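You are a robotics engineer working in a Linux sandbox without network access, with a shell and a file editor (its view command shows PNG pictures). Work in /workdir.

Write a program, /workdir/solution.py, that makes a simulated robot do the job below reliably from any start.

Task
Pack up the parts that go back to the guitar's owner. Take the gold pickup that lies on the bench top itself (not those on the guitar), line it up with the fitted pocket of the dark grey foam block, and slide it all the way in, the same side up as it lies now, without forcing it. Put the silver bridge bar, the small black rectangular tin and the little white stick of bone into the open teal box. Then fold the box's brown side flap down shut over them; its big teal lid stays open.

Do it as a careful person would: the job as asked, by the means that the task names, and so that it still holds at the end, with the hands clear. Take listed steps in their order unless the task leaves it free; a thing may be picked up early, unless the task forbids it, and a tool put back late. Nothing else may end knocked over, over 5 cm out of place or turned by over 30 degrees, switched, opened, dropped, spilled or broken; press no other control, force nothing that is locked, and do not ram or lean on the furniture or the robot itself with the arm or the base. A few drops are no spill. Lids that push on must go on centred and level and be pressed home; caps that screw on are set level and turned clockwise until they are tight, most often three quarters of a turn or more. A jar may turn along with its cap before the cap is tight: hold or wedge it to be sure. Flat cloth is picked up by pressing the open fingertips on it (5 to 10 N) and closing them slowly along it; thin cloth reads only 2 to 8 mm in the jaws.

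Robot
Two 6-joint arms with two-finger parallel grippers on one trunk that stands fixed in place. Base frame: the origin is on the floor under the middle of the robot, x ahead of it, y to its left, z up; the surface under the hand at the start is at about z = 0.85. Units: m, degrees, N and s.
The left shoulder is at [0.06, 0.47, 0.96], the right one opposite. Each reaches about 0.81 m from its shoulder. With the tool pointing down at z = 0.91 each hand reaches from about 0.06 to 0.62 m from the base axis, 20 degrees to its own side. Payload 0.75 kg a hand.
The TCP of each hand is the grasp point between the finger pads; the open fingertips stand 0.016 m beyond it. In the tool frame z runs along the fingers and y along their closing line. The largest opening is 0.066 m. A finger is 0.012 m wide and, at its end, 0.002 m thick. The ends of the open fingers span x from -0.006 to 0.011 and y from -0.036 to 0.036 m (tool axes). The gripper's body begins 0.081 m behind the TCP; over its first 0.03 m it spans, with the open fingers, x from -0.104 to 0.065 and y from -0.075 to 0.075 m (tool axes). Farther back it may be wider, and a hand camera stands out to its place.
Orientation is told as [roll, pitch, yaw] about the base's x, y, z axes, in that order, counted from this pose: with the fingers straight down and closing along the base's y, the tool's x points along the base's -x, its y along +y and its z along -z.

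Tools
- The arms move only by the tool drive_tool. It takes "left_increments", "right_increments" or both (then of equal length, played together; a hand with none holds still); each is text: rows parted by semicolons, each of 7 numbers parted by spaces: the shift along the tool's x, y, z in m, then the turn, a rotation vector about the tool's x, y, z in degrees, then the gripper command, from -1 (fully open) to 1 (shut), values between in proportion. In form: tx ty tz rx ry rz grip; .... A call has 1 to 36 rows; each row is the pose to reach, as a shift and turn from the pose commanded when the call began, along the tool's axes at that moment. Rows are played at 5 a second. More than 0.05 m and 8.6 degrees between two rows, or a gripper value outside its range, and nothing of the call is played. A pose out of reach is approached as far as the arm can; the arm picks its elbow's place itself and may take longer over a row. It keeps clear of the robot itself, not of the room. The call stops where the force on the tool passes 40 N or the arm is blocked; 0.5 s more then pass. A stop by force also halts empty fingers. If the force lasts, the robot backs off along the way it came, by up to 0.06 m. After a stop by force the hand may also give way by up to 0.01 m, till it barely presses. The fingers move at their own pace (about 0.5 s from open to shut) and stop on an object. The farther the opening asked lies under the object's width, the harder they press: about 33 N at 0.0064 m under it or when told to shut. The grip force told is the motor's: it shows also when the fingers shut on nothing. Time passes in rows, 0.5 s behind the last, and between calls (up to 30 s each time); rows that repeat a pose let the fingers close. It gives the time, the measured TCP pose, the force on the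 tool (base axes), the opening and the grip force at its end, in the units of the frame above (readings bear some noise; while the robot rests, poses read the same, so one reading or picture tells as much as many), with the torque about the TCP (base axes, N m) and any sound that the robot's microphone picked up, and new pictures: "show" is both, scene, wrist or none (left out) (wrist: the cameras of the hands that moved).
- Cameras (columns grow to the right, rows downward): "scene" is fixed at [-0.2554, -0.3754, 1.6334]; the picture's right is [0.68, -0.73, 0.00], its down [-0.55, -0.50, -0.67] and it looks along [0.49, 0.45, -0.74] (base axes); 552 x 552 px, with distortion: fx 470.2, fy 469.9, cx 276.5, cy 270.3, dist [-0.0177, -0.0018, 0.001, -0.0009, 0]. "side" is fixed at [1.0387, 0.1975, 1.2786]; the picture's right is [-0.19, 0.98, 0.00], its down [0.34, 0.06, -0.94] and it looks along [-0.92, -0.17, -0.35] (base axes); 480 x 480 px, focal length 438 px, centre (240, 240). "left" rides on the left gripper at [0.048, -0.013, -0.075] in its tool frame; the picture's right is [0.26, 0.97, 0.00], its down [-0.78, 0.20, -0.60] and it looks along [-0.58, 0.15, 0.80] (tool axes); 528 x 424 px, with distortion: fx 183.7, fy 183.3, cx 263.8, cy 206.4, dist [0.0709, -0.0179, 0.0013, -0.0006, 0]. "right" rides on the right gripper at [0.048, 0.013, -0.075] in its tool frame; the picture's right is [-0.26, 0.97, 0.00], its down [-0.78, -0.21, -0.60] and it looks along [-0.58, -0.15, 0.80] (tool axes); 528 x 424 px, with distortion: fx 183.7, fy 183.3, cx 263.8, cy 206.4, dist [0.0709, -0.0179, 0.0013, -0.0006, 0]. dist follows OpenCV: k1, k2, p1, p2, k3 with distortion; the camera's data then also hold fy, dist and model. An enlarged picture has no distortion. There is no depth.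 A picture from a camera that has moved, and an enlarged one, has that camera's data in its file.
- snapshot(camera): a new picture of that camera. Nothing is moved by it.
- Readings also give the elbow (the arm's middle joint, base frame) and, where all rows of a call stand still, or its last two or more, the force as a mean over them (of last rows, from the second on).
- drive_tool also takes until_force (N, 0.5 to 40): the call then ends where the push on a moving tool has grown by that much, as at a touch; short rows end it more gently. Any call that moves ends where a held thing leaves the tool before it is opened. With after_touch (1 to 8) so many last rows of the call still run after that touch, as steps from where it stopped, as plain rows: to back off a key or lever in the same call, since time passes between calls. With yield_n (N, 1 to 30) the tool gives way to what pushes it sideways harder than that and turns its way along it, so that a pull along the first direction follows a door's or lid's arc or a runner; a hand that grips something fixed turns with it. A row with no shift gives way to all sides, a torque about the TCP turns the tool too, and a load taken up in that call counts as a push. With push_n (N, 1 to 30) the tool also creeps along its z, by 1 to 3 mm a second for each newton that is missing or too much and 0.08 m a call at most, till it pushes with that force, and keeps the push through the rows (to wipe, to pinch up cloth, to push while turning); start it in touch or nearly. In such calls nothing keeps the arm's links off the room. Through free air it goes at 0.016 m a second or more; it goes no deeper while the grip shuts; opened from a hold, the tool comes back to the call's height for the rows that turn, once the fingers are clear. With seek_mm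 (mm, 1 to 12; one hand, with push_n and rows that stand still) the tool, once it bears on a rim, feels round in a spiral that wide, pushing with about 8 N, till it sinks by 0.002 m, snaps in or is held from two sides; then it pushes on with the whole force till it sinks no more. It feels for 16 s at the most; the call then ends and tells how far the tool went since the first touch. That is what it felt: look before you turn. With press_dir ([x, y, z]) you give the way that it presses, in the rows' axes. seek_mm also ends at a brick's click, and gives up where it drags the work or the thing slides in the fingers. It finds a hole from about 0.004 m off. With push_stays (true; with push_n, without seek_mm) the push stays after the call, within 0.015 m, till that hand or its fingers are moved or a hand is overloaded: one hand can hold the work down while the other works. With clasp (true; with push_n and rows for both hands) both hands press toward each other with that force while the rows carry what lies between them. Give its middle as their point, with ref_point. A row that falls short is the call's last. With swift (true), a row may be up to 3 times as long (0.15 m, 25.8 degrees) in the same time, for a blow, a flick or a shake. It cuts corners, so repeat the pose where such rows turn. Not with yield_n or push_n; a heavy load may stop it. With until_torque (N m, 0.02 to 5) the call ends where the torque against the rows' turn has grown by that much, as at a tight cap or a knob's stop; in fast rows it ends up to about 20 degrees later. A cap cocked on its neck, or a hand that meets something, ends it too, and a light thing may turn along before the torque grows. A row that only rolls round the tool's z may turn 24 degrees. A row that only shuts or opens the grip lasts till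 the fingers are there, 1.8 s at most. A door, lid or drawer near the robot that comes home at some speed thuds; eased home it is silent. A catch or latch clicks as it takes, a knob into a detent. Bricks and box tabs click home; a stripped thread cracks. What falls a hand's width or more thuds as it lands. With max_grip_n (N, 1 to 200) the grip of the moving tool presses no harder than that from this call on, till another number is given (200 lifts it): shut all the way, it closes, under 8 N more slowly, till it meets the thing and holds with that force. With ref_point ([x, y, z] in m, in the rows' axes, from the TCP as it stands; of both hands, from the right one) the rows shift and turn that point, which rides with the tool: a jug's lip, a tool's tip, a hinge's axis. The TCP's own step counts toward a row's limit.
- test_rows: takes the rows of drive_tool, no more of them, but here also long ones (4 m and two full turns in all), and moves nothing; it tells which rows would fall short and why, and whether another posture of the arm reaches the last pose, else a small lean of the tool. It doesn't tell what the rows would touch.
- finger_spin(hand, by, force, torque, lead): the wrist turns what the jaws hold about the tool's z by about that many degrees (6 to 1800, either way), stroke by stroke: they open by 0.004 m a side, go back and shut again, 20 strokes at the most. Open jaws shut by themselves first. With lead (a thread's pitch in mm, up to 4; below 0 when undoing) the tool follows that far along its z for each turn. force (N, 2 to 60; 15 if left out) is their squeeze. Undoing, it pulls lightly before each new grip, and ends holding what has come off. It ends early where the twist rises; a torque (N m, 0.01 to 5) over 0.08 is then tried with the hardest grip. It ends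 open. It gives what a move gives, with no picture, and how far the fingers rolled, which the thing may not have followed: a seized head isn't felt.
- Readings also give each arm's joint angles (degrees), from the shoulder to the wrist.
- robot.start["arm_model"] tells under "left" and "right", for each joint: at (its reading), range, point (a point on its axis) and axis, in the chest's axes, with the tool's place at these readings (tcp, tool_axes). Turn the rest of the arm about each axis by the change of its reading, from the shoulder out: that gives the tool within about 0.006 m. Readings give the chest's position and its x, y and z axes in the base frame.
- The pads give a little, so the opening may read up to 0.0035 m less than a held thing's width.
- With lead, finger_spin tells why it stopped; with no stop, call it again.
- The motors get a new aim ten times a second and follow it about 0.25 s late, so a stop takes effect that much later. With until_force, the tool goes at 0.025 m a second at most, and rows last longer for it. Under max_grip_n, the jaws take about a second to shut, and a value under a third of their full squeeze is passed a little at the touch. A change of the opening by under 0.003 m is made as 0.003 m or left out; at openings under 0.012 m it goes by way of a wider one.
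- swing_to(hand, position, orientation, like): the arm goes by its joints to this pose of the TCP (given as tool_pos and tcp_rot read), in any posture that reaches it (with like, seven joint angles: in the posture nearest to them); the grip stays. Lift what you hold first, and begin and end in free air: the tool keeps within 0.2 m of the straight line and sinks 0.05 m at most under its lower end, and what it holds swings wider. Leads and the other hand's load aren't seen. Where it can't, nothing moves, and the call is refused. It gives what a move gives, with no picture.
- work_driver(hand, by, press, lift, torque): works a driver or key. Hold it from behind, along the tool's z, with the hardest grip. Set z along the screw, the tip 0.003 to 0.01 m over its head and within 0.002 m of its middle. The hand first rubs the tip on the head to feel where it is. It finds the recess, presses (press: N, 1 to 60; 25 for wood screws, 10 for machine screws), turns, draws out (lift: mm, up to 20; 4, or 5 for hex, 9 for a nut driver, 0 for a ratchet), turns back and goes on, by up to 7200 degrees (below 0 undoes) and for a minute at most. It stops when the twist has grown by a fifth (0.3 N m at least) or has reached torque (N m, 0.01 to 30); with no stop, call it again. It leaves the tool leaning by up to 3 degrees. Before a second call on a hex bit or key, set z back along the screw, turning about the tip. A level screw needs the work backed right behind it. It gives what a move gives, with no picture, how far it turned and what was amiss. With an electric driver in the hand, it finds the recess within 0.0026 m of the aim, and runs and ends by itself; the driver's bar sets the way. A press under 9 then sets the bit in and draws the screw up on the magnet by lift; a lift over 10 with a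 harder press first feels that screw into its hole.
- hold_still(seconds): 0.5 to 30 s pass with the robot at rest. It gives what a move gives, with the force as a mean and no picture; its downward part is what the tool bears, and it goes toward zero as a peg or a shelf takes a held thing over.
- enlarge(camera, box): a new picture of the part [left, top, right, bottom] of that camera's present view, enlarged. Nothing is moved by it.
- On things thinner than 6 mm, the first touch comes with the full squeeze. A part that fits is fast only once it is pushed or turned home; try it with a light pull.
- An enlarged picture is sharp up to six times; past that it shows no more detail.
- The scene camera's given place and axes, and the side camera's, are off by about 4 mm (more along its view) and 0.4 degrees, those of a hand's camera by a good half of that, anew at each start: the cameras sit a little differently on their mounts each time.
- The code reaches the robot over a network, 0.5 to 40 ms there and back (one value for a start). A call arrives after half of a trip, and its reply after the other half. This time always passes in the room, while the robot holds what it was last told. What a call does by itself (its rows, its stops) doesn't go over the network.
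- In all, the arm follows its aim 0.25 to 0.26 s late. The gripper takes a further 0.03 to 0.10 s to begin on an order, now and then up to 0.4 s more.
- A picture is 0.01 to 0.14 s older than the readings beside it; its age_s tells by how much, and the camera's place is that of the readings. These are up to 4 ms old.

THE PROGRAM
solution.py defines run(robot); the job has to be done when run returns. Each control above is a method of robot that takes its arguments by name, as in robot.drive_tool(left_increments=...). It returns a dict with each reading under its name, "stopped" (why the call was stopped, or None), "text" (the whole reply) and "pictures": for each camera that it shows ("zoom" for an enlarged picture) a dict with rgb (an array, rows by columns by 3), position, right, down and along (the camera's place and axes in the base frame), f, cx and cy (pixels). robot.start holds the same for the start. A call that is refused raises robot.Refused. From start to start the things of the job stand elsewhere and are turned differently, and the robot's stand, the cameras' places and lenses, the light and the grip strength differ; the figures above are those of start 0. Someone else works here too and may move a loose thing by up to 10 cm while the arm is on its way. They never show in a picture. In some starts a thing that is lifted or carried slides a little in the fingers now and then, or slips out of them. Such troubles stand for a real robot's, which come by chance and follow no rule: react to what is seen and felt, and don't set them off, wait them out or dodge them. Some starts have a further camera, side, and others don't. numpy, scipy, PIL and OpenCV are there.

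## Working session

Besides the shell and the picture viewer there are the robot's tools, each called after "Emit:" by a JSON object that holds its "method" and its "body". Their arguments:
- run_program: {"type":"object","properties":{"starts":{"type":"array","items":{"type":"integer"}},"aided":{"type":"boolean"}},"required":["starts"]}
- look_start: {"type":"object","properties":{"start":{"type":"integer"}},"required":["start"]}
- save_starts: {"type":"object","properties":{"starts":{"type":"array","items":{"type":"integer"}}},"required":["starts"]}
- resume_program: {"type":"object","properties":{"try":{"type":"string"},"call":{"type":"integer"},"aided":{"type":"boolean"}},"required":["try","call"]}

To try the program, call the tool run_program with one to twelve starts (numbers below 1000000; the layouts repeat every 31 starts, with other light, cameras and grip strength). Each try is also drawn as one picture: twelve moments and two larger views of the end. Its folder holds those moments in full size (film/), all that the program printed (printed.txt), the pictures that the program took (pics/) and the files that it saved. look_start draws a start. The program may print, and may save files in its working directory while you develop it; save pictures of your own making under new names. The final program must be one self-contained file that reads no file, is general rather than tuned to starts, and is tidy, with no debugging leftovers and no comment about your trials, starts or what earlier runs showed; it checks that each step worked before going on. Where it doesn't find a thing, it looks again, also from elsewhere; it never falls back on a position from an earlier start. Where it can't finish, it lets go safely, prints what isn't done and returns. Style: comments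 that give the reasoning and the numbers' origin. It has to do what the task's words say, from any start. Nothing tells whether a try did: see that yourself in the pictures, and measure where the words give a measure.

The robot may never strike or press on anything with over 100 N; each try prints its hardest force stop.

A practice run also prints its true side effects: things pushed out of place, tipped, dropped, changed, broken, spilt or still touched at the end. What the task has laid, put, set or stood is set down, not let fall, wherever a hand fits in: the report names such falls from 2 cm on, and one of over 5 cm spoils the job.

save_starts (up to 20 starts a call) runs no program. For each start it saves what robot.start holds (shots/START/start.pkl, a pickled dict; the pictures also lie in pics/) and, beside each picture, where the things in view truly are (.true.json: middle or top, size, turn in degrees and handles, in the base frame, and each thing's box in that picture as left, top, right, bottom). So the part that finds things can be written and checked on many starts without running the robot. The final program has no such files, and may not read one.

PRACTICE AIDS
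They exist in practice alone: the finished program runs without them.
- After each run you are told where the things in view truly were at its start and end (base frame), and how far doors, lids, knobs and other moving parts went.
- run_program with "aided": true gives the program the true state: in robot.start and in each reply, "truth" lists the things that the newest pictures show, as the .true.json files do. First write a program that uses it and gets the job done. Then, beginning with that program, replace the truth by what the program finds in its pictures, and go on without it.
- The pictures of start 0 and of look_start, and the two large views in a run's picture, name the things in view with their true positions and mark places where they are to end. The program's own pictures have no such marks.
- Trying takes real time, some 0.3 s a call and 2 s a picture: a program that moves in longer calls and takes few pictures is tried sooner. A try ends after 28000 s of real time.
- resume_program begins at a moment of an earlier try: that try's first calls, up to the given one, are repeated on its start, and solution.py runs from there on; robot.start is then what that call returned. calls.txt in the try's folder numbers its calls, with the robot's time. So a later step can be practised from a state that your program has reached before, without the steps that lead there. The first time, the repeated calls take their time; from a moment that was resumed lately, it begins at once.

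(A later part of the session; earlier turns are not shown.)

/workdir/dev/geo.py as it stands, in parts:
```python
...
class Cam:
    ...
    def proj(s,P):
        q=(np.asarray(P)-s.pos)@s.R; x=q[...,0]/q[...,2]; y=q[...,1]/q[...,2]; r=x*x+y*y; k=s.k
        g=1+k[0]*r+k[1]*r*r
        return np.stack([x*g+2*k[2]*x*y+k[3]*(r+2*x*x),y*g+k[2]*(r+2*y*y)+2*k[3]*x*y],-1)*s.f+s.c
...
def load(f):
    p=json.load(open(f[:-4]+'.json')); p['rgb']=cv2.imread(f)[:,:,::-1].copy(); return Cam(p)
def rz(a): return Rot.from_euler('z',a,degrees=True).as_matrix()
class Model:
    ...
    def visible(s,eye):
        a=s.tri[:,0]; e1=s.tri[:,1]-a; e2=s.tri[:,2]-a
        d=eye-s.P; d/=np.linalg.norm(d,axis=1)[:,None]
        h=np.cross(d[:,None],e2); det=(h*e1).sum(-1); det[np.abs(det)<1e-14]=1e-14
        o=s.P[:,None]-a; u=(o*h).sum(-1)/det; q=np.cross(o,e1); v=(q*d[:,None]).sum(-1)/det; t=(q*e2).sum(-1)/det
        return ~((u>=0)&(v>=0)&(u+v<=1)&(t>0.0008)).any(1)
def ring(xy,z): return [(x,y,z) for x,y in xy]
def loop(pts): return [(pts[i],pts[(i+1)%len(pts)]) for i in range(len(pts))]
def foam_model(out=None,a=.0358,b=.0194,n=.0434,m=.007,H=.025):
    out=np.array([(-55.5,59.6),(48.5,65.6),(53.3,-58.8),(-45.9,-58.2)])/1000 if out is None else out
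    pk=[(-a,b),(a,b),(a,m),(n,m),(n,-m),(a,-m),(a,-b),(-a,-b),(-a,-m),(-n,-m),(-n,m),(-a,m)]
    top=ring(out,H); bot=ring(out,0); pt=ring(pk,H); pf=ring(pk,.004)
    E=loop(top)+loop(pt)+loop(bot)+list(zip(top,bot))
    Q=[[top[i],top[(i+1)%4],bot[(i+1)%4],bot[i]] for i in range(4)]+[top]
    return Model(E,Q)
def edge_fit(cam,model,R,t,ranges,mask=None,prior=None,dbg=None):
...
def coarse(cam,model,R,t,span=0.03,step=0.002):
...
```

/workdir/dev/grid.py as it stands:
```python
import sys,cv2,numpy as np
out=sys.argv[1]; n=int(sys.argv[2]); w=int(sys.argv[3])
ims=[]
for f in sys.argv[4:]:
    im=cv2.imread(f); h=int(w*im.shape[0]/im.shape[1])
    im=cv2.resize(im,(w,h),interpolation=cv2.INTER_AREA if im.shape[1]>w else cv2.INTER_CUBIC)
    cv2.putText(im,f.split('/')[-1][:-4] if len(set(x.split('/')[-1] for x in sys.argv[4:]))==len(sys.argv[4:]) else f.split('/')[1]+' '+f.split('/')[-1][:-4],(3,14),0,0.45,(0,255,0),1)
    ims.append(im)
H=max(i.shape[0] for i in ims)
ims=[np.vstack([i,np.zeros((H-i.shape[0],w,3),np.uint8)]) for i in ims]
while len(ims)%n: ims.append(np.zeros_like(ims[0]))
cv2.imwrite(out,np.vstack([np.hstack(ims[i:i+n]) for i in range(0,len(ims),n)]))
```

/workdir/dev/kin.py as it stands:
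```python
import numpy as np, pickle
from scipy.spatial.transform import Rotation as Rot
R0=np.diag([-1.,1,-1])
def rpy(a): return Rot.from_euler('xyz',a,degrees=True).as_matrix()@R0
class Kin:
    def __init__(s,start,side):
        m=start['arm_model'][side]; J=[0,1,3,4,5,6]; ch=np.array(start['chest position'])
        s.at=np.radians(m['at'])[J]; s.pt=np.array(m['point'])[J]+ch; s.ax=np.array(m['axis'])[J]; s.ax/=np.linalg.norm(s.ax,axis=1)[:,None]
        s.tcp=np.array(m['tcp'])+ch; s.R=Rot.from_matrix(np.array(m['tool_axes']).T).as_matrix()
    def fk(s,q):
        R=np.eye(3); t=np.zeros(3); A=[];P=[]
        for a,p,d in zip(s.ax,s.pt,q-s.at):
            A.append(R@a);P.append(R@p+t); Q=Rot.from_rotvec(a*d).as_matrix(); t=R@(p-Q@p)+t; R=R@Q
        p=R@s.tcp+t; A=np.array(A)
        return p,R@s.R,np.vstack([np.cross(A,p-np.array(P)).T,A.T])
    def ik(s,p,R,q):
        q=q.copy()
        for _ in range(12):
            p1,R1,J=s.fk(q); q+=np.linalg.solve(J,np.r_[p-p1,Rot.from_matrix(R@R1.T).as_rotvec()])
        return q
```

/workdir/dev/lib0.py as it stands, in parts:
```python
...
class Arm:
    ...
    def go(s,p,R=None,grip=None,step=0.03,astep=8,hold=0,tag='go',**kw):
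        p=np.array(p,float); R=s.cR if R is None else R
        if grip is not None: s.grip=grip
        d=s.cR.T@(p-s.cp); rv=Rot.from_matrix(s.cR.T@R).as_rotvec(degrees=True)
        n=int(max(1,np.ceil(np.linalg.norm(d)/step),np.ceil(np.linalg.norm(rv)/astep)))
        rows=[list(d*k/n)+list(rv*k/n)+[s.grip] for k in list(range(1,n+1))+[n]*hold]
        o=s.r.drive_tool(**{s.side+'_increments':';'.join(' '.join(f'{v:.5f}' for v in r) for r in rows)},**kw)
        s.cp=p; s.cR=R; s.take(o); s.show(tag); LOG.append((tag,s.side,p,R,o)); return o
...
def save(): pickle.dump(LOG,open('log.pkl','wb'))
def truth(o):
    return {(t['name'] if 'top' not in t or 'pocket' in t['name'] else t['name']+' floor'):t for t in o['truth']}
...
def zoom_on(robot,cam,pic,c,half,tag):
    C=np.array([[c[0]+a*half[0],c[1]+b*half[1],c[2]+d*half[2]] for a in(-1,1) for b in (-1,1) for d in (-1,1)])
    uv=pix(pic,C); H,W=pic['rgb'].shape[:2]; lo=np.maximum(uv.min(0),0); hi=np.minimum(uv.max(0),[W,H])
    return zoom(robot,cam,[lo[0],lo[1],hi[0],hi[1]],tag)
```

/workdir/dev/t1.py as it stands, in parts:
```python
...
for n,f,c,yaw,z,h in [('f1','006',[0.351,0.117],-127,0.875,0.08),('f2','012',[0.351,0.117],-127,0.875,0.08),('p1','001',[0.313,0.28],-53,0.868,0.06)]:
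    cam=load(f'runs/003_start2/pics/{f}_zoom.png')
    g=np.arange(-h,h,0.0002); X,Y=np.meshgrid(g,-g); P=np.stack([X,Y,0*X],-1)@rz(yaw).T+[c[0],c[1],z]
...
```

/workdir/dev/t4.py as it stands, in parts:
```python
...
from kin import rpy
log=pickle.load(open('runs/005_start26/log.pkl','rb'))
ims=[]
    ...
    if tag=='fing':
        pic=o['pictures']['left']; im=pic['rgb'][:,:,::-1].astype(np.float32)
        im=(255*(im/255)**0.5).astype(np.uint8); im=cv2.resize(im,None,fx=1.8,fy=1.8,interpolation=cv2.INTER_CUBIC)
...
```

View /workdir/tmp/a.png

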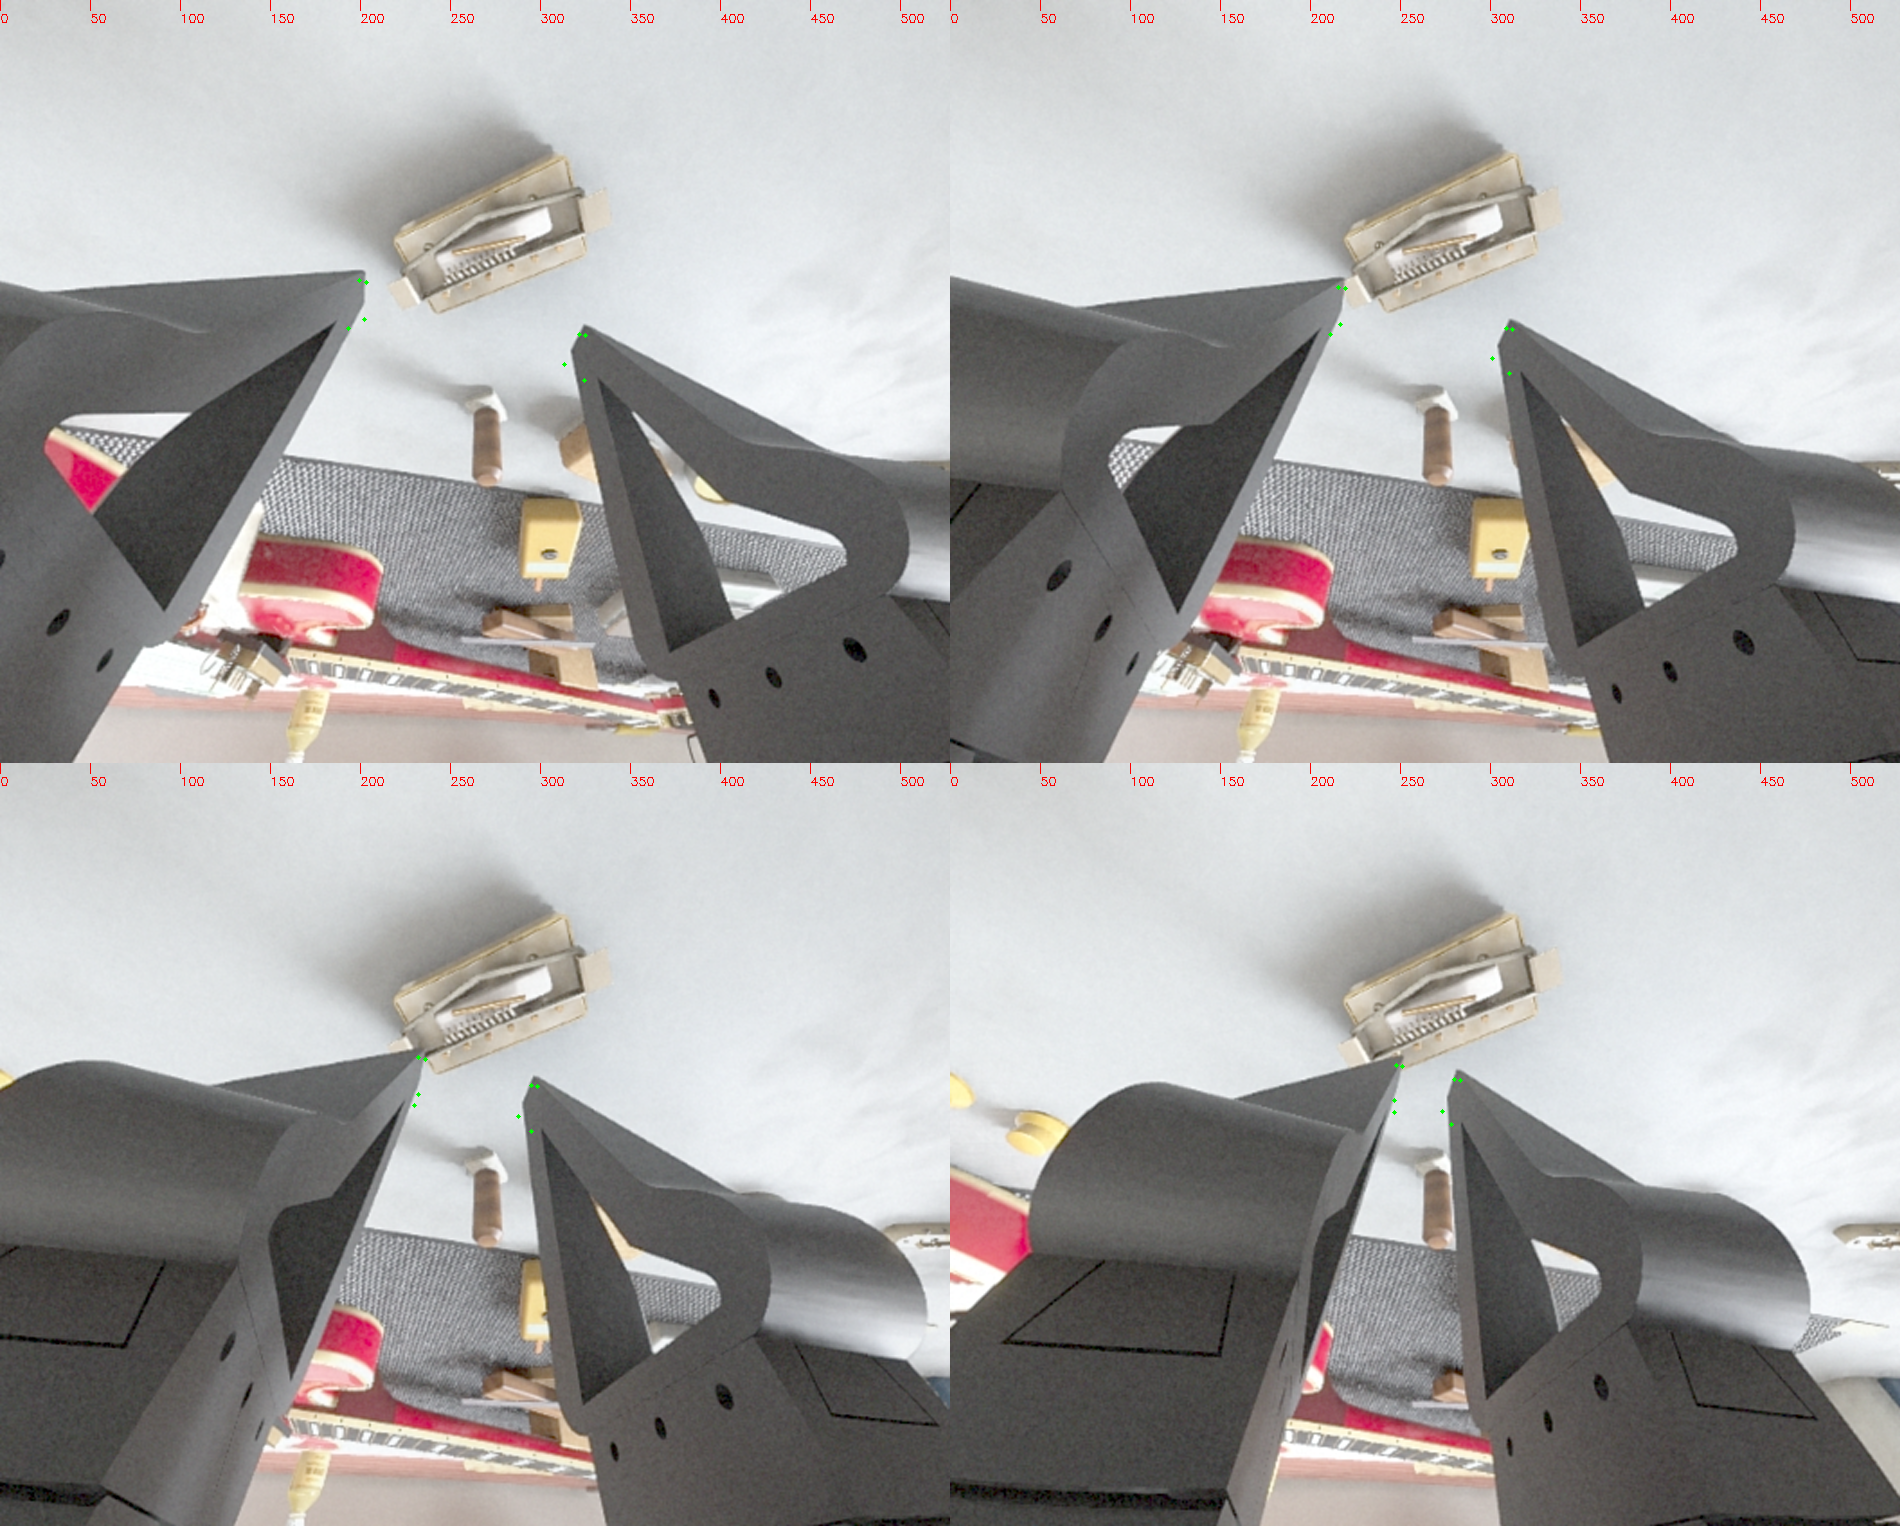

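```bash
cd /workdir; cat > dev/t5.py <<'E'
from geo import *
from kin import rpy
log=pickle.load(open('runs/005_start26/log.pkl','rb'))
V=[]
for tag,side,p,Rc,o in log:
    if tag=='fing':
        R=rpy(o['left_tcp_rot']); t=np.array(o['left_tool_pos']); V.append((Cam(o['pictures']['left']),R,t,o['left_width']/2))
off=np.array([[0,0],[950,0],[0,763],[950,763]])
pts={'LA':[(363,270),(1345,278),(424,1048),(1403,1055)],'LB':[(363,303),(1341,310),(421,1080)],'LC':[(165,608),(1178,613),(291,1379)],'LD':[(205,331),(1225,347),(320,1112)],
'RA':[(584,325),(1510,320),(534,1076),(1457,1070)],'RB':[(571,352),(1498,346),(523,1103),(1447,1098)],'RC':[(668,652),(1578,647),(582,1404),(1486,1398)],
'RD':[(745,440),(1650,433),(650,1188),(1545,1175)],'RF':[(908,540),(1795,525),(770,1275),(1642,1258)],'RG':[(885,595),(1778,585),(758,1335),(1630,1322)],'RH':[(598,377),(1521,373),(542,1128),(1462,1122)],'LH':[(336,320),(1319,328),(405,1100)],'RI':[(672,686),(1583,680),(585,1432),(1490,1428)]}
for k,u in pts.items():
    sg=-1 if k[0]=='L' else 1
    def res(x): return np.concatenate([c.proj(R@np.array([x[0],sg*(w+x[1]),x[2]])+t)-((np.array(a)-o-.4)/1.8) for (c,R,t,w),a,o in zip(V,u,off)])
    r=least_squares(res,[0,0,0]); print(k,np.round(r.x*1000,1),np.abs(r.fun).max().round(1))
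E
python3 dev/t5.py
cat > dev/ba.py <<'E'
from geo import *
def search(cam,X,TX,rg):
    img=cv2.GaussianBlur(cam.rgb.astype(np.float32),(0,0),0.8); H,W=img.shape[:2]
    uv=cam.proj(X); d=cam.proj(X+TX*1e-4)-uv; d/=np.linalg.norm(d,axis=1)[:,None]; n=np.stack([-d[:,1],d[:,0]],1)
    ok=(uv[:,0]>2)&(uv[:,0]<W-3)&(uv[:,1]>2)&(uv[:,1]<H-3)
    s=np.arange(-rg-1,rg+1.01,0.5); pr=0
    for w in(-2,0,2):
        pts=(uv[:,None]+n[:,None]*s[None,:,None]+d[:,None]*w).astype(np.float32)
        pr=pr+cv2.remap(img,pts[...,0],pts[...,1],cv2.INTER_LINEAR,borderMode=cv2.BORDER_REPLICATE)/3
    g=np.linalg.norm(pr[:,2:]-pr[:,:-2],axis=2)/1.732; ss=s[1:-1]
    gw=np.minimum(g,30)*np.exp(-0.5*(ss/(rg*0.7))**2)
    k=np.clip(gw.argmax(1),1,len(ss)-2); i=np.arange(len(k))
    for _ in range(3): k=np.clip(k+(g[i,k+1]>g[i,k]).astype(int)-(g[i,k-1]>g[i,k]),1,len(ss)-2)
    a,b,c=g[i,k-1],g[i,k],g[i,k+1]; off=ss[k]+0.5*np.clip(0.5*(a-c)/(a-2*b+c-1e-9),-.5,.5)
    return uv+n*off[:,None],n,np.clip((b-1.5)/3,0,1)*ok
def pts_of(edges,ns):
    return np.concatenate([np.array(a)+(np.array(b)-a)*((np.arange(n)+.5)/n)[:,None] for (a,b),n in zip(edges,ns)])
def bundle(build,sh,views,ranges,sig,tag='ba'):
    M=build(sh); ns=np.bincount(M.I); sh0=sh.copy()
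    for rg in ranges:
        M=build(sh); P=pts_of(M.edges,ns); T=np.concatenate([np.tile((np.array(b)-a)/np.linalg.norm(np.array(b)-a),(n,1)) for (a,b),n in zip(M.edges,ns)]); M.P=P
        obs=[]
        for cam,R,t in views:
            vis=M.visible(R.T@(cam.pos-t)); tg,n,w=search(cam,P@R.T+t,T@R.T,rg); obs.append((tg,n,w*vis))
        def res(x):
            P=pts_of(build(sh+x[:len(sh)],True),ns); out=[(sh+x[:len(sh)]-sh0)/sig]
            for (cam,R,t),(tg,n,w),y in zip(views,obs,x[len(sh):].reshape(-1,6)):
                out.append(((cam.proj(P@(Rot.from_rotvec(y[:3]*10).as_matrix()@R).T+t+y[3:])-tg)*n).sum(1)*w)
            return np.concatenate(out)
        fs=max(.5,rg/5); ns_=len(sh)
        def loss(z):
            r=np.array([np.log1p(z),1/(1+z),-1/(1+z)**2]); r[:,:ns_]=np.array([z[:ns_],np.ones(ns_),np.zeros(ns_)]); return r
        r=least_squares(res,np.zeros(len(sh)+6*len(views)),loss=loss,f_scale=fs,x_scale=.001,max_nfev=12); x=r.x
        views=[(cam,Rot.from_rotvec(y[:3]*10).as_matrix()@R,t+y[3:]) for (cam,R,t),y in zip(views,x[len(sh):].reshape(-1,6))]
        sh=sh+x[:len(sh)]; print(rg,np.round(sh*1000,2))
    rr=r.fun[len(sh):].reshape(len(views),-1); W=np.array([o[2] for o in obs])
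    for k,(cam,R,t) in enumerate(views):
        im=cv2.resize(cam.rgb[:,:,::-1],None,fx=2,fy=2,interpolation=cv2.INTER_CUBIC)
        for p,e,w in zip(cam.proj(P@R.T+t),rr[k],W[k]):
            if w>0: cv2.circle(im,(int((p[0]*2+.5)*16),int((p[1]*2+.5)*16)),24,(0,255,0) if abs(e)<.7 else (0,0,255),-1,cv2.LINE_AA,4)
        cv2.imwrite(f'tmp/{tag}{k:02d}.png',im)
    return sh,views,rr,W,M
E
cat > dev/t6.py <<'E'
from ba import *
np.set_printoptions(suppress=True,linewidth=200,precision=2)
def fb(s,eo=False):
    out=s[:8].reshape(4,2); a,b,n,m,H=s[8:]
    pk=[(-a,b),(a,b),(a,m),(n,m),(n,-m),(a,-m),(a,-b),(-a,-b),(-a,-m),(-n,-m),(-n,m),(-a,m)]
    top=ring(out,H); bot=ring(out,0); pt=ring(pk,H)
    E=loop(top)+loop(pt)+loop(bot)+list(zip(top,bot))
    if eo: return E
    return Model(E,[[top[i],top[(i+1)%4],bot[(i+1)%4],bot[i]] for i in range(4)]+[top])
log=pickle.load(open('runs/005_start26/log.pkl','rb')); M=foam_model(); V=[]
c=np.array([.274,.154,.85]); R=rz(136)
for tag,side,p,Rc,o in log:
    if tag=='fo':
        cam=Cam(o['pictures']['left']); t=coarse(cam,M,R,c); R2,t2,g,rms=edge_fit(cam,M,R,t,[6,5,4,3,2,2])
    if tag=='foz': V.append((Cam(o['pictures']['zoom']),R2,t2)); print(g,rms)
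for f in('006','012'):
    cam=load(f'runs/003_start2/pics/{f}_zoom.png'); c=np.array([.348,.118,.85]); t=coarse(cam,M,rz(-127),c,0.015,0.0007)
    R2,t2,g,rms=edge_fit(cam,M,rz(-127),t,[12,10,6,5,4,3,2,2]); print(g,rms); V.append((cam,R2,t2))
sh=np.array([-55.5,59.6,48.5,65.6,53.3,-58.8,-45.9,-58.2,35.8,19.4,43.4,7,25])/1000; sig=np.ones(13)*.01; sig[8]=1e-6
sh,V,rr,W,M=bundle(fb,sh,V,[5,4,3,2,2],sig)
for cam,R2,t in V: print(Rot.from_matrix(R@R2.T).as_rotvec(degrees=True),t*1000)
for e in range(4):
    i=M.I==e; w=(W[:,i]>.5)&(np.abs(rr[:,i])<1.5); print(e,(rr[:,i]*w).sum(0)/np.maximum(w.sum(0),1))
E
python3 dev/t6.py
```

```text
LA [ 9.7  0.7 15.4] 0.8
LB [ 0.4  0.1 13.7] 0.3
LC [-17.2   7.4 -55.2] 0.5
LD [ 12.3  12.7 -28.4] 4.9
RA [ 9.1 -0.2 16.2] 0.5
RB [-0.2 -0.5 14.9] 0.3
RC [-17.    7.6 -55.1] 0.9
RD [ 20.    5.9 -38.7] 1.7
RF [ 25.7   7.2 -55.9] 1.6
RG [ 19.1   9.1 -58.5] 0.7
RH [ 2.9  1.8 -2. ] 0.9
LH [ 2.8  2.4 -2.4] 0.5
RI [-20.4   8.9 -58.3] 2.2
0.6666666666666666 0.26543605350273003
0.8584474885844748 0.3206945161428331
0.8545454545454545 0.29537269348283957
0.8457943925233645 0.2933676121450138
0.7375565610859729 0.25766170529242216
0.8932038834951457 0.2518965019249289
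0.7959183673469388 0.25548579754943773
0.9759036144578314 0.2852671836510693
0.7095808383233533 0.3238584834040718
5 [-55.87  59.48  48.04  65.89  53.85 -58.8  -45.64 -58.4   35.8   19.3   43.29   6.95  24.6 ]
4 [-55.88  59.47  48.03  65.89  53.86 -58.8  -45.63 -58.41  35.8   19.3   43.3    6.96  24.59]
3 [-55.88  59.48  48.04  65.89  53.85 -58.8  -45.62 -58.42  35.8   19.31  43.29   6.97  24.59]
2 [-55.88  59.49  48.04  65.89  53.85 -58.8  -45.62 -58.42  35.8   19.31  43.3    6.97  24.57]
2 [-55.88  59.49  48.04  65.89  53.85 -58.8  -45.62 -58.43  35.8   19.31  43.29   6.97  24.57]
[-0.66 -0.5  -4.96] [274.73 160.33 850.89]
[-0.5  -0.82 -4.88] [274.14 157.73 850.81]
[-0.39 -0.94 -4.86] [272.25 155.94 851.43]
[-0.54 -1.17 -4.93] [270.18 155.97 851.86]
[-0.89 -1.15 -4.89] [268.67 157.97 851.91]
[-1.04 -0.93 -4.86] [268.95 160.34 851.35]
[-1.31 -0.59 -4.88] [270.75 162.56 851.53]
[ -0.03   0.23 -96.65] [355.89 119.14 852.08]
[ -0.09  -0.1  -96.42] [355.88 107.57 854.89]Traceback (most recent call last):
  File "/workdir/dev/t6.py", line 23, in <module>
    i=M.I==e; w=(W[:,i]>.5)&(np.abs(rr[:,i])<1.5); print(e,(rr[:,i]*w).sum(0)/np.maximum(w.sum(0),1))
                 ~^^^^^
IndexError: boolean index did not match indexed array along axis 1; size of axis is 414 but size of corresponding boolean axis is 412
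```

```bash
cd /workdir; cat > dev/t7.py <<'E'
from ba import *
np.set_printoptions(suppress=True,linewidth=200,precision=2)
def pb(s,eo=False):
    a,b,h,x0,x1,m,H,a0,b0=s; c=.003
    E=[]
    for sg in(-1,1):
        E+=[((-a+c,sg*b,h),(a-c,sg*b,h)),((-a+c,sg*b0,0.0005),(a-c,sg*b0,0.0005)),((sg*a0,-b+c,.0005),(sg*a0,b-c,.0005)),((sg*a,-b+c,h),(sg*a,-.009,h)),((sg*a,b-c,h),(sg*a,.009,h))]
        E+=[((sg*x1,-m,H),(sg*x1,m,H)),((sg*x0,-m,H),(sg*x1,-m,H)),((sg*x0,m,H),(sg*x1,m,H)),((sg*x0,-m,H),(sg*x0,m,H))]
    if eo: return E
    xy=[(-a+.0005,-b+.0005),(a-.0005,-b+.0005),(a-.0005,b-.0005),(-a+.0005,b-.0005)]; top=ring(xy,h); bot=ring(xy,0)
    Q=[[top[i],top[(i+1)%4],bot[(i+1)%4],bot[i]] for i in range(4)]+[top]
    Q+=[ring([(sg*x0,-m),(sg*x1,-m),(sg*x1,m),(sg*x0,m)],H) for sg in(-1,1)]
    Q+=[ring([(-.036,-.008),(0,-.014),(.036,-.008),(.036,.008),(0,.014),(-.036,.008)],.027)]
    return Model(E,Q,0.0015)
log=pickle.load(open('runs/005_start26/log.pkl','rb')); V=[]
sh=np.array([35,18.5,17,33.5,42.5,6,29.3,35,18.5])/1000; M=pb(sh)
c=np.array([.408,.362,.85]); R=rz(-57+4.9)
for tag,side,p,Rc,o in log:
    if tag=='puz':
        cam=Cam(o['pictures']['zoom']); t=coarse(cam,M,R,c,.016,.0004); V.append((cam,R,t))
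sig=np.ones(9)*.003; sig[4]=1e-6; sig[6]=1e-6;sig[7:]=.0002
sh,V,rr,W,M=bundle(pb,sh,V,[12,10,8,6,5,4,3,2,2],sig)
for cam,R2,t in V: print(Rot.from_matrix(rz(-57)@R2.T).as_rotvec(degrees=True),t*1000)
E
python3 dev/t7.py;  python3 dev/grid.py tmp/a.png 3 640 tmp/ba0[0-5].png
```

```text
12 [34.57 18.12 17.53 33.66 42.5   5.94 29.3  34.78 17.91]
10 [34.18 17.92 18.07 33.65 42.5   5.97 29.3  34.83 17.79]
8 [34.06 17.82 18.23 33.56 42.5   5.98 29.3  34.85 17.83]
6 [34.01 17.79 18.28 33.54 42.5   5.98 29.3  34.84 17.82]
5 [33.97 17.78 18.34 33.5  42.5   5.98 29.3  34.82 17.82]
4 [33.94 17.79 18.36 33.46 42.5   5.99 29.3  34.81 17.83]
3 [33.94 17.79 18.32 33.46 42.5   5.99 29.3  34.85 17.9 ]
2 [33.94 17.78 18.25 33.5  42.5   5.99 29.3  34.89 17.95]
2 [33.93 17.78 18.25 33.51 42.5   5.98 29.3  34.9  17.97]
[-1.45 -1.31 -4.39] [405.59 361.28 849.68]
[ 0.21 -1.07 -5.29] [407.15 361.97 850.05]
[ 1.92 -0.63 -5.04] [407.51 362.4  847.87]
[ 1.07 -2.   -5.01] [405.52 364.61 848.92]
[ 0.83 -1.11 -4.77] [404.26 365.06 848.64]
[ 0.23 -1.87 -5.31] [403.09 363.97 849.27]
[-0.03 -2.38 -5.29] [402.61 362.45 849.61]
```

View /workdir/tmp/a.png

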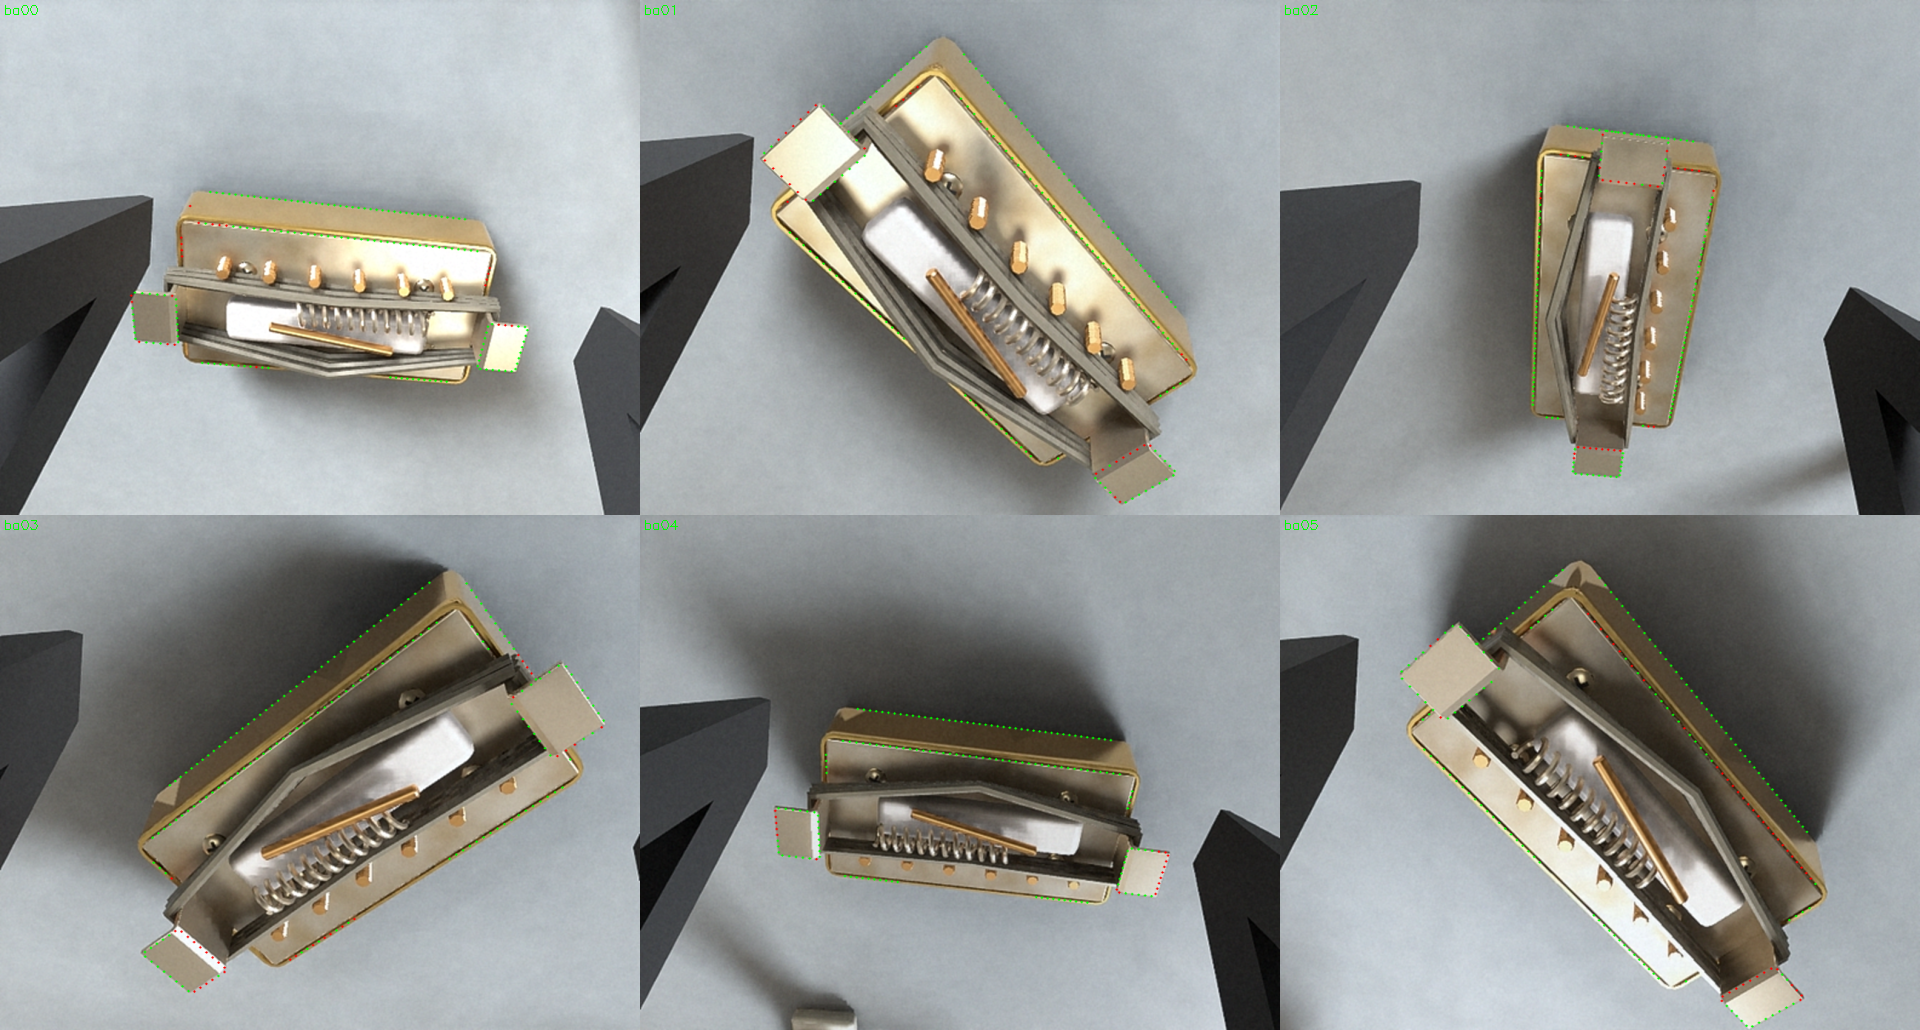

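```bash
cd /workdir; cat > dev/e3.py <<'E'
def run(robot):
    T=truth(robot.start); L=Arm(robot,'left'); Rr=Arm(robot,'right')
    bx=np.array(T['pickup box']['centre']); by=T['pickup box']['yaw']; Rb=Rot.from_euler('z',by,degrees=True).as_matrix(); bx[2]=.85
    side=robot.start['side'] if 'side' in robot.start else robot.start['pictures']['side']; scene=robot.start['scene'] if 'scene' in robot.start else robot.start['pictures']['scene']
    print(side['position'])
    try:
        L.go(L.cp+[0,0,.03]); p=np.array([0.45,0.25,1.10]); d=side['position']-p; az=np.degrees(np.arctan2(d[1],d[0]))
        for yaw in (az,az+90):
            L.go(p,rpy([0,0,yaw]),tag='hand')
            zoom_on(robot,'side',side,p+[0,0,.1],[.1,.1,.13],'handz')
        L.go([0.3,0.45,1.1],rpy([0,0,0]))
        Rr.go([0.3,-0.4,1.1])
        zoom_on(robot,'side',side,bx+[0,0,.09],[.11,.11,.1],'boxz'); zoom_on(robot,'scene',scene,bx+[0,0,.09],[.11,.11,.1],'boxz')
        for yaw in (-90,-30,30,90,150):
            R=rpy([0,0,yaw]); o=Rr.go(bx+[0,0,.25]+R[:,0]*0.0,R,show='wrist',tag='box')
            zoom_on(robot,'right',o['pictures']['right'],bx+[0,0,.06],[.11,.11,.05],'boxw')
        R=rpy([0,0,by]); W=lambda x,z: bx+Rb@np.array([x,-0.015,0])+[0,0,z+0.016]
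        Rr.go(W(-.125,.25),R,grip=1); Rr.go(W(-.125,.085))
        def flap():
            o=robot.snapshot(camera='side'); T=truth(o); print('   flap',T['box flap']['now'],'lid',T['box lid']['now'],T['pickup box']['centre'],T['pickup box']['yaw'])
        for x,z in [(-.1,.085),(-.08,.087),(-.06,.09),(-.04,.088),(-.03,.08),(-.025,.07),(-.025,.063),(-.025,.059),(-.025,.056),(-.025,.053),(-.025,.05),(-.025,.06),(-.025,.07),(-.025,.1)]:
            Rr.go(W(x,z),step=0.005,tag='flap'); flap()
        robot.hold_still(seconds=10); flap()
    finally: save()
E
cat dev/lib0.py dev/e3.py > solution.py
```

```text
(no output)
```

Emit:
{"method": "run_program", "body": {"starts": [7], "aided": true}}

```text
start 7: the program ran to its end; ended at 53 s after 51 calls; force stops 0; side effects: pickup box was pushed out of place; picture: runs/006_start7/film.png
truly, at the start (base frame, m): new neck pickup middle [0.405, 0.253, 0.865], turned 32.0 degrees; foam tray pocket top [0.41, 0.122, 0.854], turned 156.0 degrees; nickel guitar bridge middle [0.423, -0.329, 0.857], turned 44.0 degrees; pickup box top [0.413, -0.082, 0.853], turned 64.0 degrees; pick tin middle [0.44, -0.212, 0.854], turned -13.0 degrees; bone nut blank middle [0.506, -0.445, 0.854], turned 15.0 degrees; box flap middle [0.377, -0.157, 0.932], turned to 126.0 degrees (shut 0.0, open 170.0); box lid middle [0.321, -0.037, 0.974], turned to 118.2 degrees (shut 0.0, open 175.0); pick tin lid middle [0.44, -0.213, 0.86], turned to -0.0 degrees (shut 0.0, open 120.0); pickup box middle [0.413, -0.082, 0.878], turned 64.0 degrees; foam tray middle [0.41, 0.118, 0.862], turned 156.0 degrees; guitar pick middle [0.546, -0.3, 0.851], turned -80.0 degrees; guitar pick middle [0.546, -0.371, 0.851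], turned 40.0 degrees; gold control knob middle [0.548, 0.122, 0.857], turned -90.0 degrees; gold control knob middle [0.552, -0.115, 0.857], turned -90.0 degrees; gold control knob middle [0.57, 0.16, 0.857], turned -90.0 degrees
truly, at the end (base frame, m): new neck pickup middle [0.405, 0.253, 0.865], turned 32.0 degrees; foam tray pocket top [0.411, 0.142, 0.854], turned 161.0 degrees; nickel guitar bridge middle [0.423, -0.329, 0.857], turned 44.0 degrees; pickup box top [0.425, 0.005, 0.853], turned 75.0 degrees; pick tin middle [0.44, -0.212, 0.854], turned -13.0 degrees; bone nut blank middle [0.506, -0.445, 0.854], turned 15.0 degrees; box flap middle [0.4, -0.086, 0.914], turned to 166.2 degrees (shut 0.0, open 170.0); pick tin lid middle [0.44, -0.213, 0.86], turned to -0.0 degrees (shut 0.0, open 120.0); pickup box middle [0.425, 0.005, 0.878], turned 75.0 degrees; gold control knob middle [0.552, -0.115, 0.857], turned -90.0 degrees; box lid middle [0.326, 0.032, 0.974], turned to 118.3 degrees (shut 0.0, open 175.0); guitar pick middle [0.546, -0.3, 0.851], turned -80.0 degrees; foam tray middle [0.411, 0.138, 0.862], turned 161.0 degrees; guitar pick middle [0.546, -0.371, 0.851], turned 40.0 degrees; gold control knob middle [0.548, 0.122, 0.857], turned -90.0 degrees; alcohol pad dish middle [0.665, -0.34, 0.858], turned -90.0 degrees
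truly, parts that move: box flap turns from 0 (shut) to 170 (open) degrees: 126 at the start, 123.9 to 166.2 on the way, 166.2 at the end; box lid turns from 0 (shut) to 175 (open) degrees: 118.2 at the start, 118.2 to 118.3 on the way, 118.3 at the end; pick tin lid turns from 0 (shut) to 120 (open) degrees: -0 at the start, -0 to -0 on the way, -0 at the end; neck tone pot shaft turns from 0 (shut) to 300 (open) degrees: 95 at the start, 95 to 95 on the way, 95 at the end
0
flap           t=33.5 cmd [ 0.4133 -0.1155  0.946 ] [ 0.  0. 64.] err mm [ -6.4 -26.2   1.1] deg [-0.4  0.2  6.6] F [-14.6 -14.3  -2.4] w 0.0 24.5 q [43.5, 25.9, 0.0, 75.1, -0.2, 79.5, -27.1] None
   flap 139.5 lid 118.2 [0.422, -0.016, 0.878] 72.0
flap           t=34.6 cmd [ 0.4155 -0.111   0.936 ] [ 0.  0. 64.] err mm [ -6.4 -26.    1.4] deg [-0.5  0.2  6.6] F [-14.4 -14.2  -2.3] w 0.0 24.1 q [43.7, 27.3, 0.0, 74.7, -0.2, 78.5, -26.9] None
   flap 150.4 lid 118.3 [0.424, -0.005, 0.878] 73.0
flap           t=35.6 cmd [ 0.4155 -0.111   0.929 ] [ 0.  0. 64.] err mm [ -3.9 -23.1   6. ] deg [ 0.1 -0.5  6.6] F [ 1.6 -0.8  5.5] w 0.0 24.4 q [43.8, 27.6, 0.0, 74.7, -0.2, 77.4, -26.8] None
   flap 153.4 lid 118.3 [0.424, 0.0, 0.878] 74.0
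flap           t=36.3 cmd [ 0.4155 -0.111   0.925 ] [ 0.  0. 64.] err mm [ -3.2 -22.2   6. ] deg [ 0.2 -0.5  6.6] F [3.1 2.8 7. ] w 0.0 24.8 q [43.8, 27.9, 0.0, 74.8, -0.2, 76.8, -26.8] None
   flap 157.5 lid 118.3 [0.425, 0.002, 0.878] 74.0
flap           t=37.0 cmd [ 0.4155 -0.111   0.922 ] [ 0.  0. 64.] err mm [ -3.4 -22.3   5.1] deg [ 0.2 -0.5  6.6] F [4.1 1.8 6.2] w 0.0 24.3 q [43.8, 28.1, 0.0, 75.3, -0.2, 76.1, -26.8] None
   flap 161.3 lid 118.3 [0.425, 0.004, 0.878] 75.0
flap           t=37.7 cmd [ 0.4155 -0.111   0.919 ] [ 0.  0. 64.] err mm [ -3.1 -22.2   5.5] deg [ 0.2 -0.5  6.6] F [3.7 3.6 6.8] w 0.0 24.5 q [43.8, 28.2, 0.0, 75.6, -0.2, 75.7, -26.8] None
   flap 163.7 lid 118.3 [0.425, 0.005, 0.878] 75.0
flap           t=38.5 cmd [ 0.4155 -0.111   0.916 ] [ 0.  0. 64.] err mm [ -3.4 -22.3   6.3] deg [ 0.2 -0.5  6.6] F [5.3 3.2 6.7] w 0.0 24.5 q [43.8, 28.3, 0.0, 75.9, -0.2, 75.3, -26.8] None
   flap 165.5 lid 118.3 [0.425, 0.005, 0.878] 75.0
flap           t=39.6 cmd [ 0.4155 -0.111   0.926 ] [ 0.  0. 64.] err mm [ -5.6 -24.3  -3.3] deg [-0.5  0.2  6.6] F [-12.  -12.1  -6. ] w 0.0 24.5 q [43.8, 28.3, 0.0, 75.8, -0.2, 76.3, -26.8] None
   flap 166.2 lid 118.3 [0.425, 0.005, 0.878] 75.0
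flap           t=40.7 cmd [ 0.4155 -0.111   0.936 ] [ 0.  0. 64.] err mm [ -6.7 -25.5  -9.7] deg [-0.9  0.7  6.6] F [-8.6 -9.2 -6.8] w 0.0 25.2 q [43.8, 28.3, 0.0, 75.1, -0.2, 77.7, -26.8] None
   flap 166.2 lid 118.3 [0.425, 0.005, 0.878] 75.0
flap           t=42.6 cmd [ 0.4155 -0.111   0.966 ] [ 0.  0. 64.] err mm [ -5.4 -23.8 -16.2] deg [-1.4  1.3  6.6] F [-4.1 -4.4 -7.8] w 0.0 24.4 q [43.8, 28.4, 0.0, 70.5, -0.2, 83.1, -26.8] None
   flap 166.2 lid 118.3 [0.425, 0.005, 0.878] 75.0
   flap 166.2 lid 118.3 [0.425, 0.005, 0.878] 75.0
```

```bash
cd /workdir; head -32 runs/006_start7/printed.txt | cut -c1-200 | sed 's/w 0.0[0-9]* [0-9.-]* //'; F=($(ls runs/006_start7/pics/*zoom.png)); python3 dev/grid.py tmp/a.png 3 640 ${F[@]}
```

```text
[1.1885 0.0044 1.3395]
go             t=1.0 cmd [0.2898 0.0178 1.0949] [ 0.7  0.4 -0. ] err mm [-1.1  1.8 -4. ] deg [-0.2 -0.2 -0.1] F [-5.9 12.3 -6.4] q [63.1, 42.9, 0.0, 16.8, 0.0, 120.8, 62.9] None
hand           t=3.5 cmd [0.45 0.25 1.1 ] [  0.    0.  -18.4] err mm [  0.1  -1.2 -15.3] deg [ 0.   1.3 -0.1] F [ 3.3 -1.  -3.3] q [29.3, 20.1, 0.0, 57.8, 0.7, 103.2, 10.9] None
hand           t=6.5 cmd [0.45 0.25 1.1 ] [ 0.   0.  71.6] err mm [  1.4   0.1 -14. ] deg [-0.2  1.  -0.4] F [10.1 -5.9  4.3] q [29.0, 20.0, 0.0, 57.6, 0.7, 103.2, 100.4] None
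go             t=8.8 cmd [0.3  0.45 1.1 ] [0. 0. 0.] err mm [ 3.2  1.2 -8.5] deg [-1.1  0.3  0. ] F [11.1 -1.   4.8] q [3.5, -21.3, 0.0, 105.6, 1.2, 96.0, 3.5] None
go             t=10.3 cmd [ 0.3 -0.4  1.1] [-0.4  0.4  0.1] err mm [ 3.3  1.7 -2.6] deg [0.4 0.3 0.1] F [11.7  5.5  6.4] q [16.3, -19.1, 0.0, 102.6, 0.2, 97.3, 16.1] None
box            t=13.3 cmd [ 0.413 -0.082  1.1  ] [  0.   0. -90.] err mm [ -9.  -23.2   0.5] deg [0.1 0.  6.9] F [-6.1 -7.6 -1.7] q [46.6, 43.3, 0.0, 13.8, 0.1, 122.8, 129.8] None
box            t=15.4 cmd [ 0.413 -0.082  1.1  ] [  0.   0. -30.] err mm [ -6.8 -20.7 -13.1] deg [-1.1  1.   6.1] F [6.9 8.9 3.3] q [46.7, 44.4, 0.0, 14.8, 0.0, 122.4, 70.5] None
box            t=17.6 cmd [ 0.413 -0.082  1.1  ] [ 0.  0. 30.] err mm [ -8.9 -22.8  -2.7] deg [-0.3  0.3  6.3] F [-5.5 -5.5 -3.4] q [46.7, 43.4, 0.0, 14.3, 0.0, 122.7, 10.4] None
box            t=19.7 cmd [ 0.413 -0.082  1.1  ] [ 0.  0. 90.] err mm [ -9.5 -23.3   3.6] deg [ 0.4 -0.4  6.1] F [-4.5 -5.2 -2.3] q [46.7, 43.4, 0.0, 13.0, 0.0, 123.1, -49.4] None
box            t=21.9 cmd [ 0.413 -0.082  1.1  ] [  0.   0. 150.] err mm [ -8.9 -22.7   1.6] deg [ 0.3 -0.4  6. ] F [-6.5 -6.7 -1.8] q [46.7, 43.2, 0.0, 13.7, -0.1, 122.6, -109.4] None
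go             t=24.6 cmd [ 0.3717 -0.2009  1.116 ] [ 0.  0. 64.] err mm [  9.4 -23.1  -8.6] deg [-0.6  1.   7.1] F [16.9 12.6 11.8] q [37.4, 10.9, 0.0, 66.9, 0.1, 103.4, -33.7] None
go             t=26.3 cmd [ 0.3717 -0.2009  0.951 ] [ 0.  0. 64.] err mm [  5.4 -26.7   6.4] deg [ 0.3 -0.6  6.5] F [0.9 2.  6.5] q [37.4, 9.9, 0.0, 97.2, 0.0, 72.3, -33.1] None
flap           t=27.8 cmd [ 0.3826 -0.1785  0.951 ] [ 0.  0. 64.] err mm [  1.4 -28.5  -0.3] deg [ 0.1 -0.1  6.5] F [-12.8 -11.7  -3.6] q [39.1, 13.9, 0.0, 92.9, -0.1, 73.1, -31.5] None
   flap 126.0 lid 118.2 [0.413, -0.082, 0.878] 64.0
flap           t=29.4 cmd [ 0.3914 -0.1605  0.953 ] [ 0.  0. 64.] err mm [  0.1 -27.2   0.7] deg [ 0.  -0.2  6.5] F [-13.5 -12.6  -4.5] q [40.5, 17.0, 0.0, 87.6, -0.1, 75.2, -30.1] None
   flap 126.6 lid 118.2 [0.415, -0.072, 0.878] 65.0
flap           t=30.9 cmd [ 0.4002 -0.1425  0.956 ] [ 0.  0. 64.] err mm [ -2.3 -26.9   1.4] deg [ 0.  -0.2  6.6] F [-13.1 -13.6  -4.4] q [41.7, 20.1, 0.0, 82.3, -0.2, 77.5, -28.9] None
   flap 123.9 lid 118.2 [0.417, -0.057, 0.878] 67.0
flap           t=32.4 cmd [ 0.4089 -0.1245  0.954 ] [ 0.  0. 64.] err mm [ -4.5 -25.5   2.4] deg [-0.1 -0.2  6.6] F [-14.3 -14.7  -4.4] q [43.0, 23.7, 0.0, 76.8, -0.2, 79.4, -27.6] None
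   flap 127.2 lid 118.2 [0.419, -0.034, 0.878] 70.0
flap           t=33.5 cmd [ 0.4133 -0.1155  0.946 ] [ 0.  0. 64.] err mm [ -6.4 -26.2   1.1] deg [-0.4  0.2  6.6] F [-14.6 -14.3  -2.4] q [43.5, 25.9, 0.0, 75.1, -0.2, 79.5, -27.1] None
   flap 139.5 lid 118.2 [0.422, -0.016, 0.878] 72.0
flap           t=34.6 cmd [ 0.4155 -0.111   0.936 ] [ 0.  0. 64.] err mm [ -6.4 -26.    1.4] deg [-0.5  0.2  6.6] F [-14.4 -14.2  -2.3] q [43.7, 27.3, 0.0, 74.7, -0.2, 78.5, -26.9] None
   flap 150.4 lid 118.3 [0.424, -0.005, 0.878] 73.0
flap           t=35.6 cmd [ 0.4155 -0.111   0.929 ] [ 0.  0. 64.] err mm [ -3.9 -23.1   6. ] deg [ 0.1 -0.5  6.6] F [ 1.6 -0.8  5.5] q [43.8, 27.6, 0.0, 74.7, -0.2, 77.4, -26.8] None
   flap 153.4 lid 118.3 [0.424, 0.0, 0.878] 74.0
flap           t=36.3 cmd [ 0.4155 -0.111   0.925 ] [ 0.  0. 64.] err mm [ -3.2 -22.2   6. ] deg [ 0.2 -0.5  6.6] F [3.1 2.8 7. ] q [43.8, 27.9, 0.0, 74.8, -0.2, 76.8, -26.8] None
   flap 157.5 lid 118.3 [0.425, 0.002, 0.878] 74.0
flap           t=37.0 cmd [ 0.4155 -0.111   0.922 ] [ 0.  0. 64.] err mm [ -3.4 -22.3   5.1] deg [ 0.2 -0.5  6.6] F [4.1 1.8 6.2] q [43.8, 28.1, 0.0, 75.3, -0.2, 76.1, -26.8] None
   flap 161.3 lid 118.3 [0.425, 0.004, 0.878] 75.0
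flap           t=37.7 cmd [ 0.4155 -0.111   0.919 ] [ 0.  0. 64.] err mm [ -3.1 -22.2   5.5] deg [ 0.2 -0.5  6.6] F [3.7 3.6 6.8] q [43.8, 28.2, 0.0, 75.6, -0.2, 75.7, -26.8] None
```

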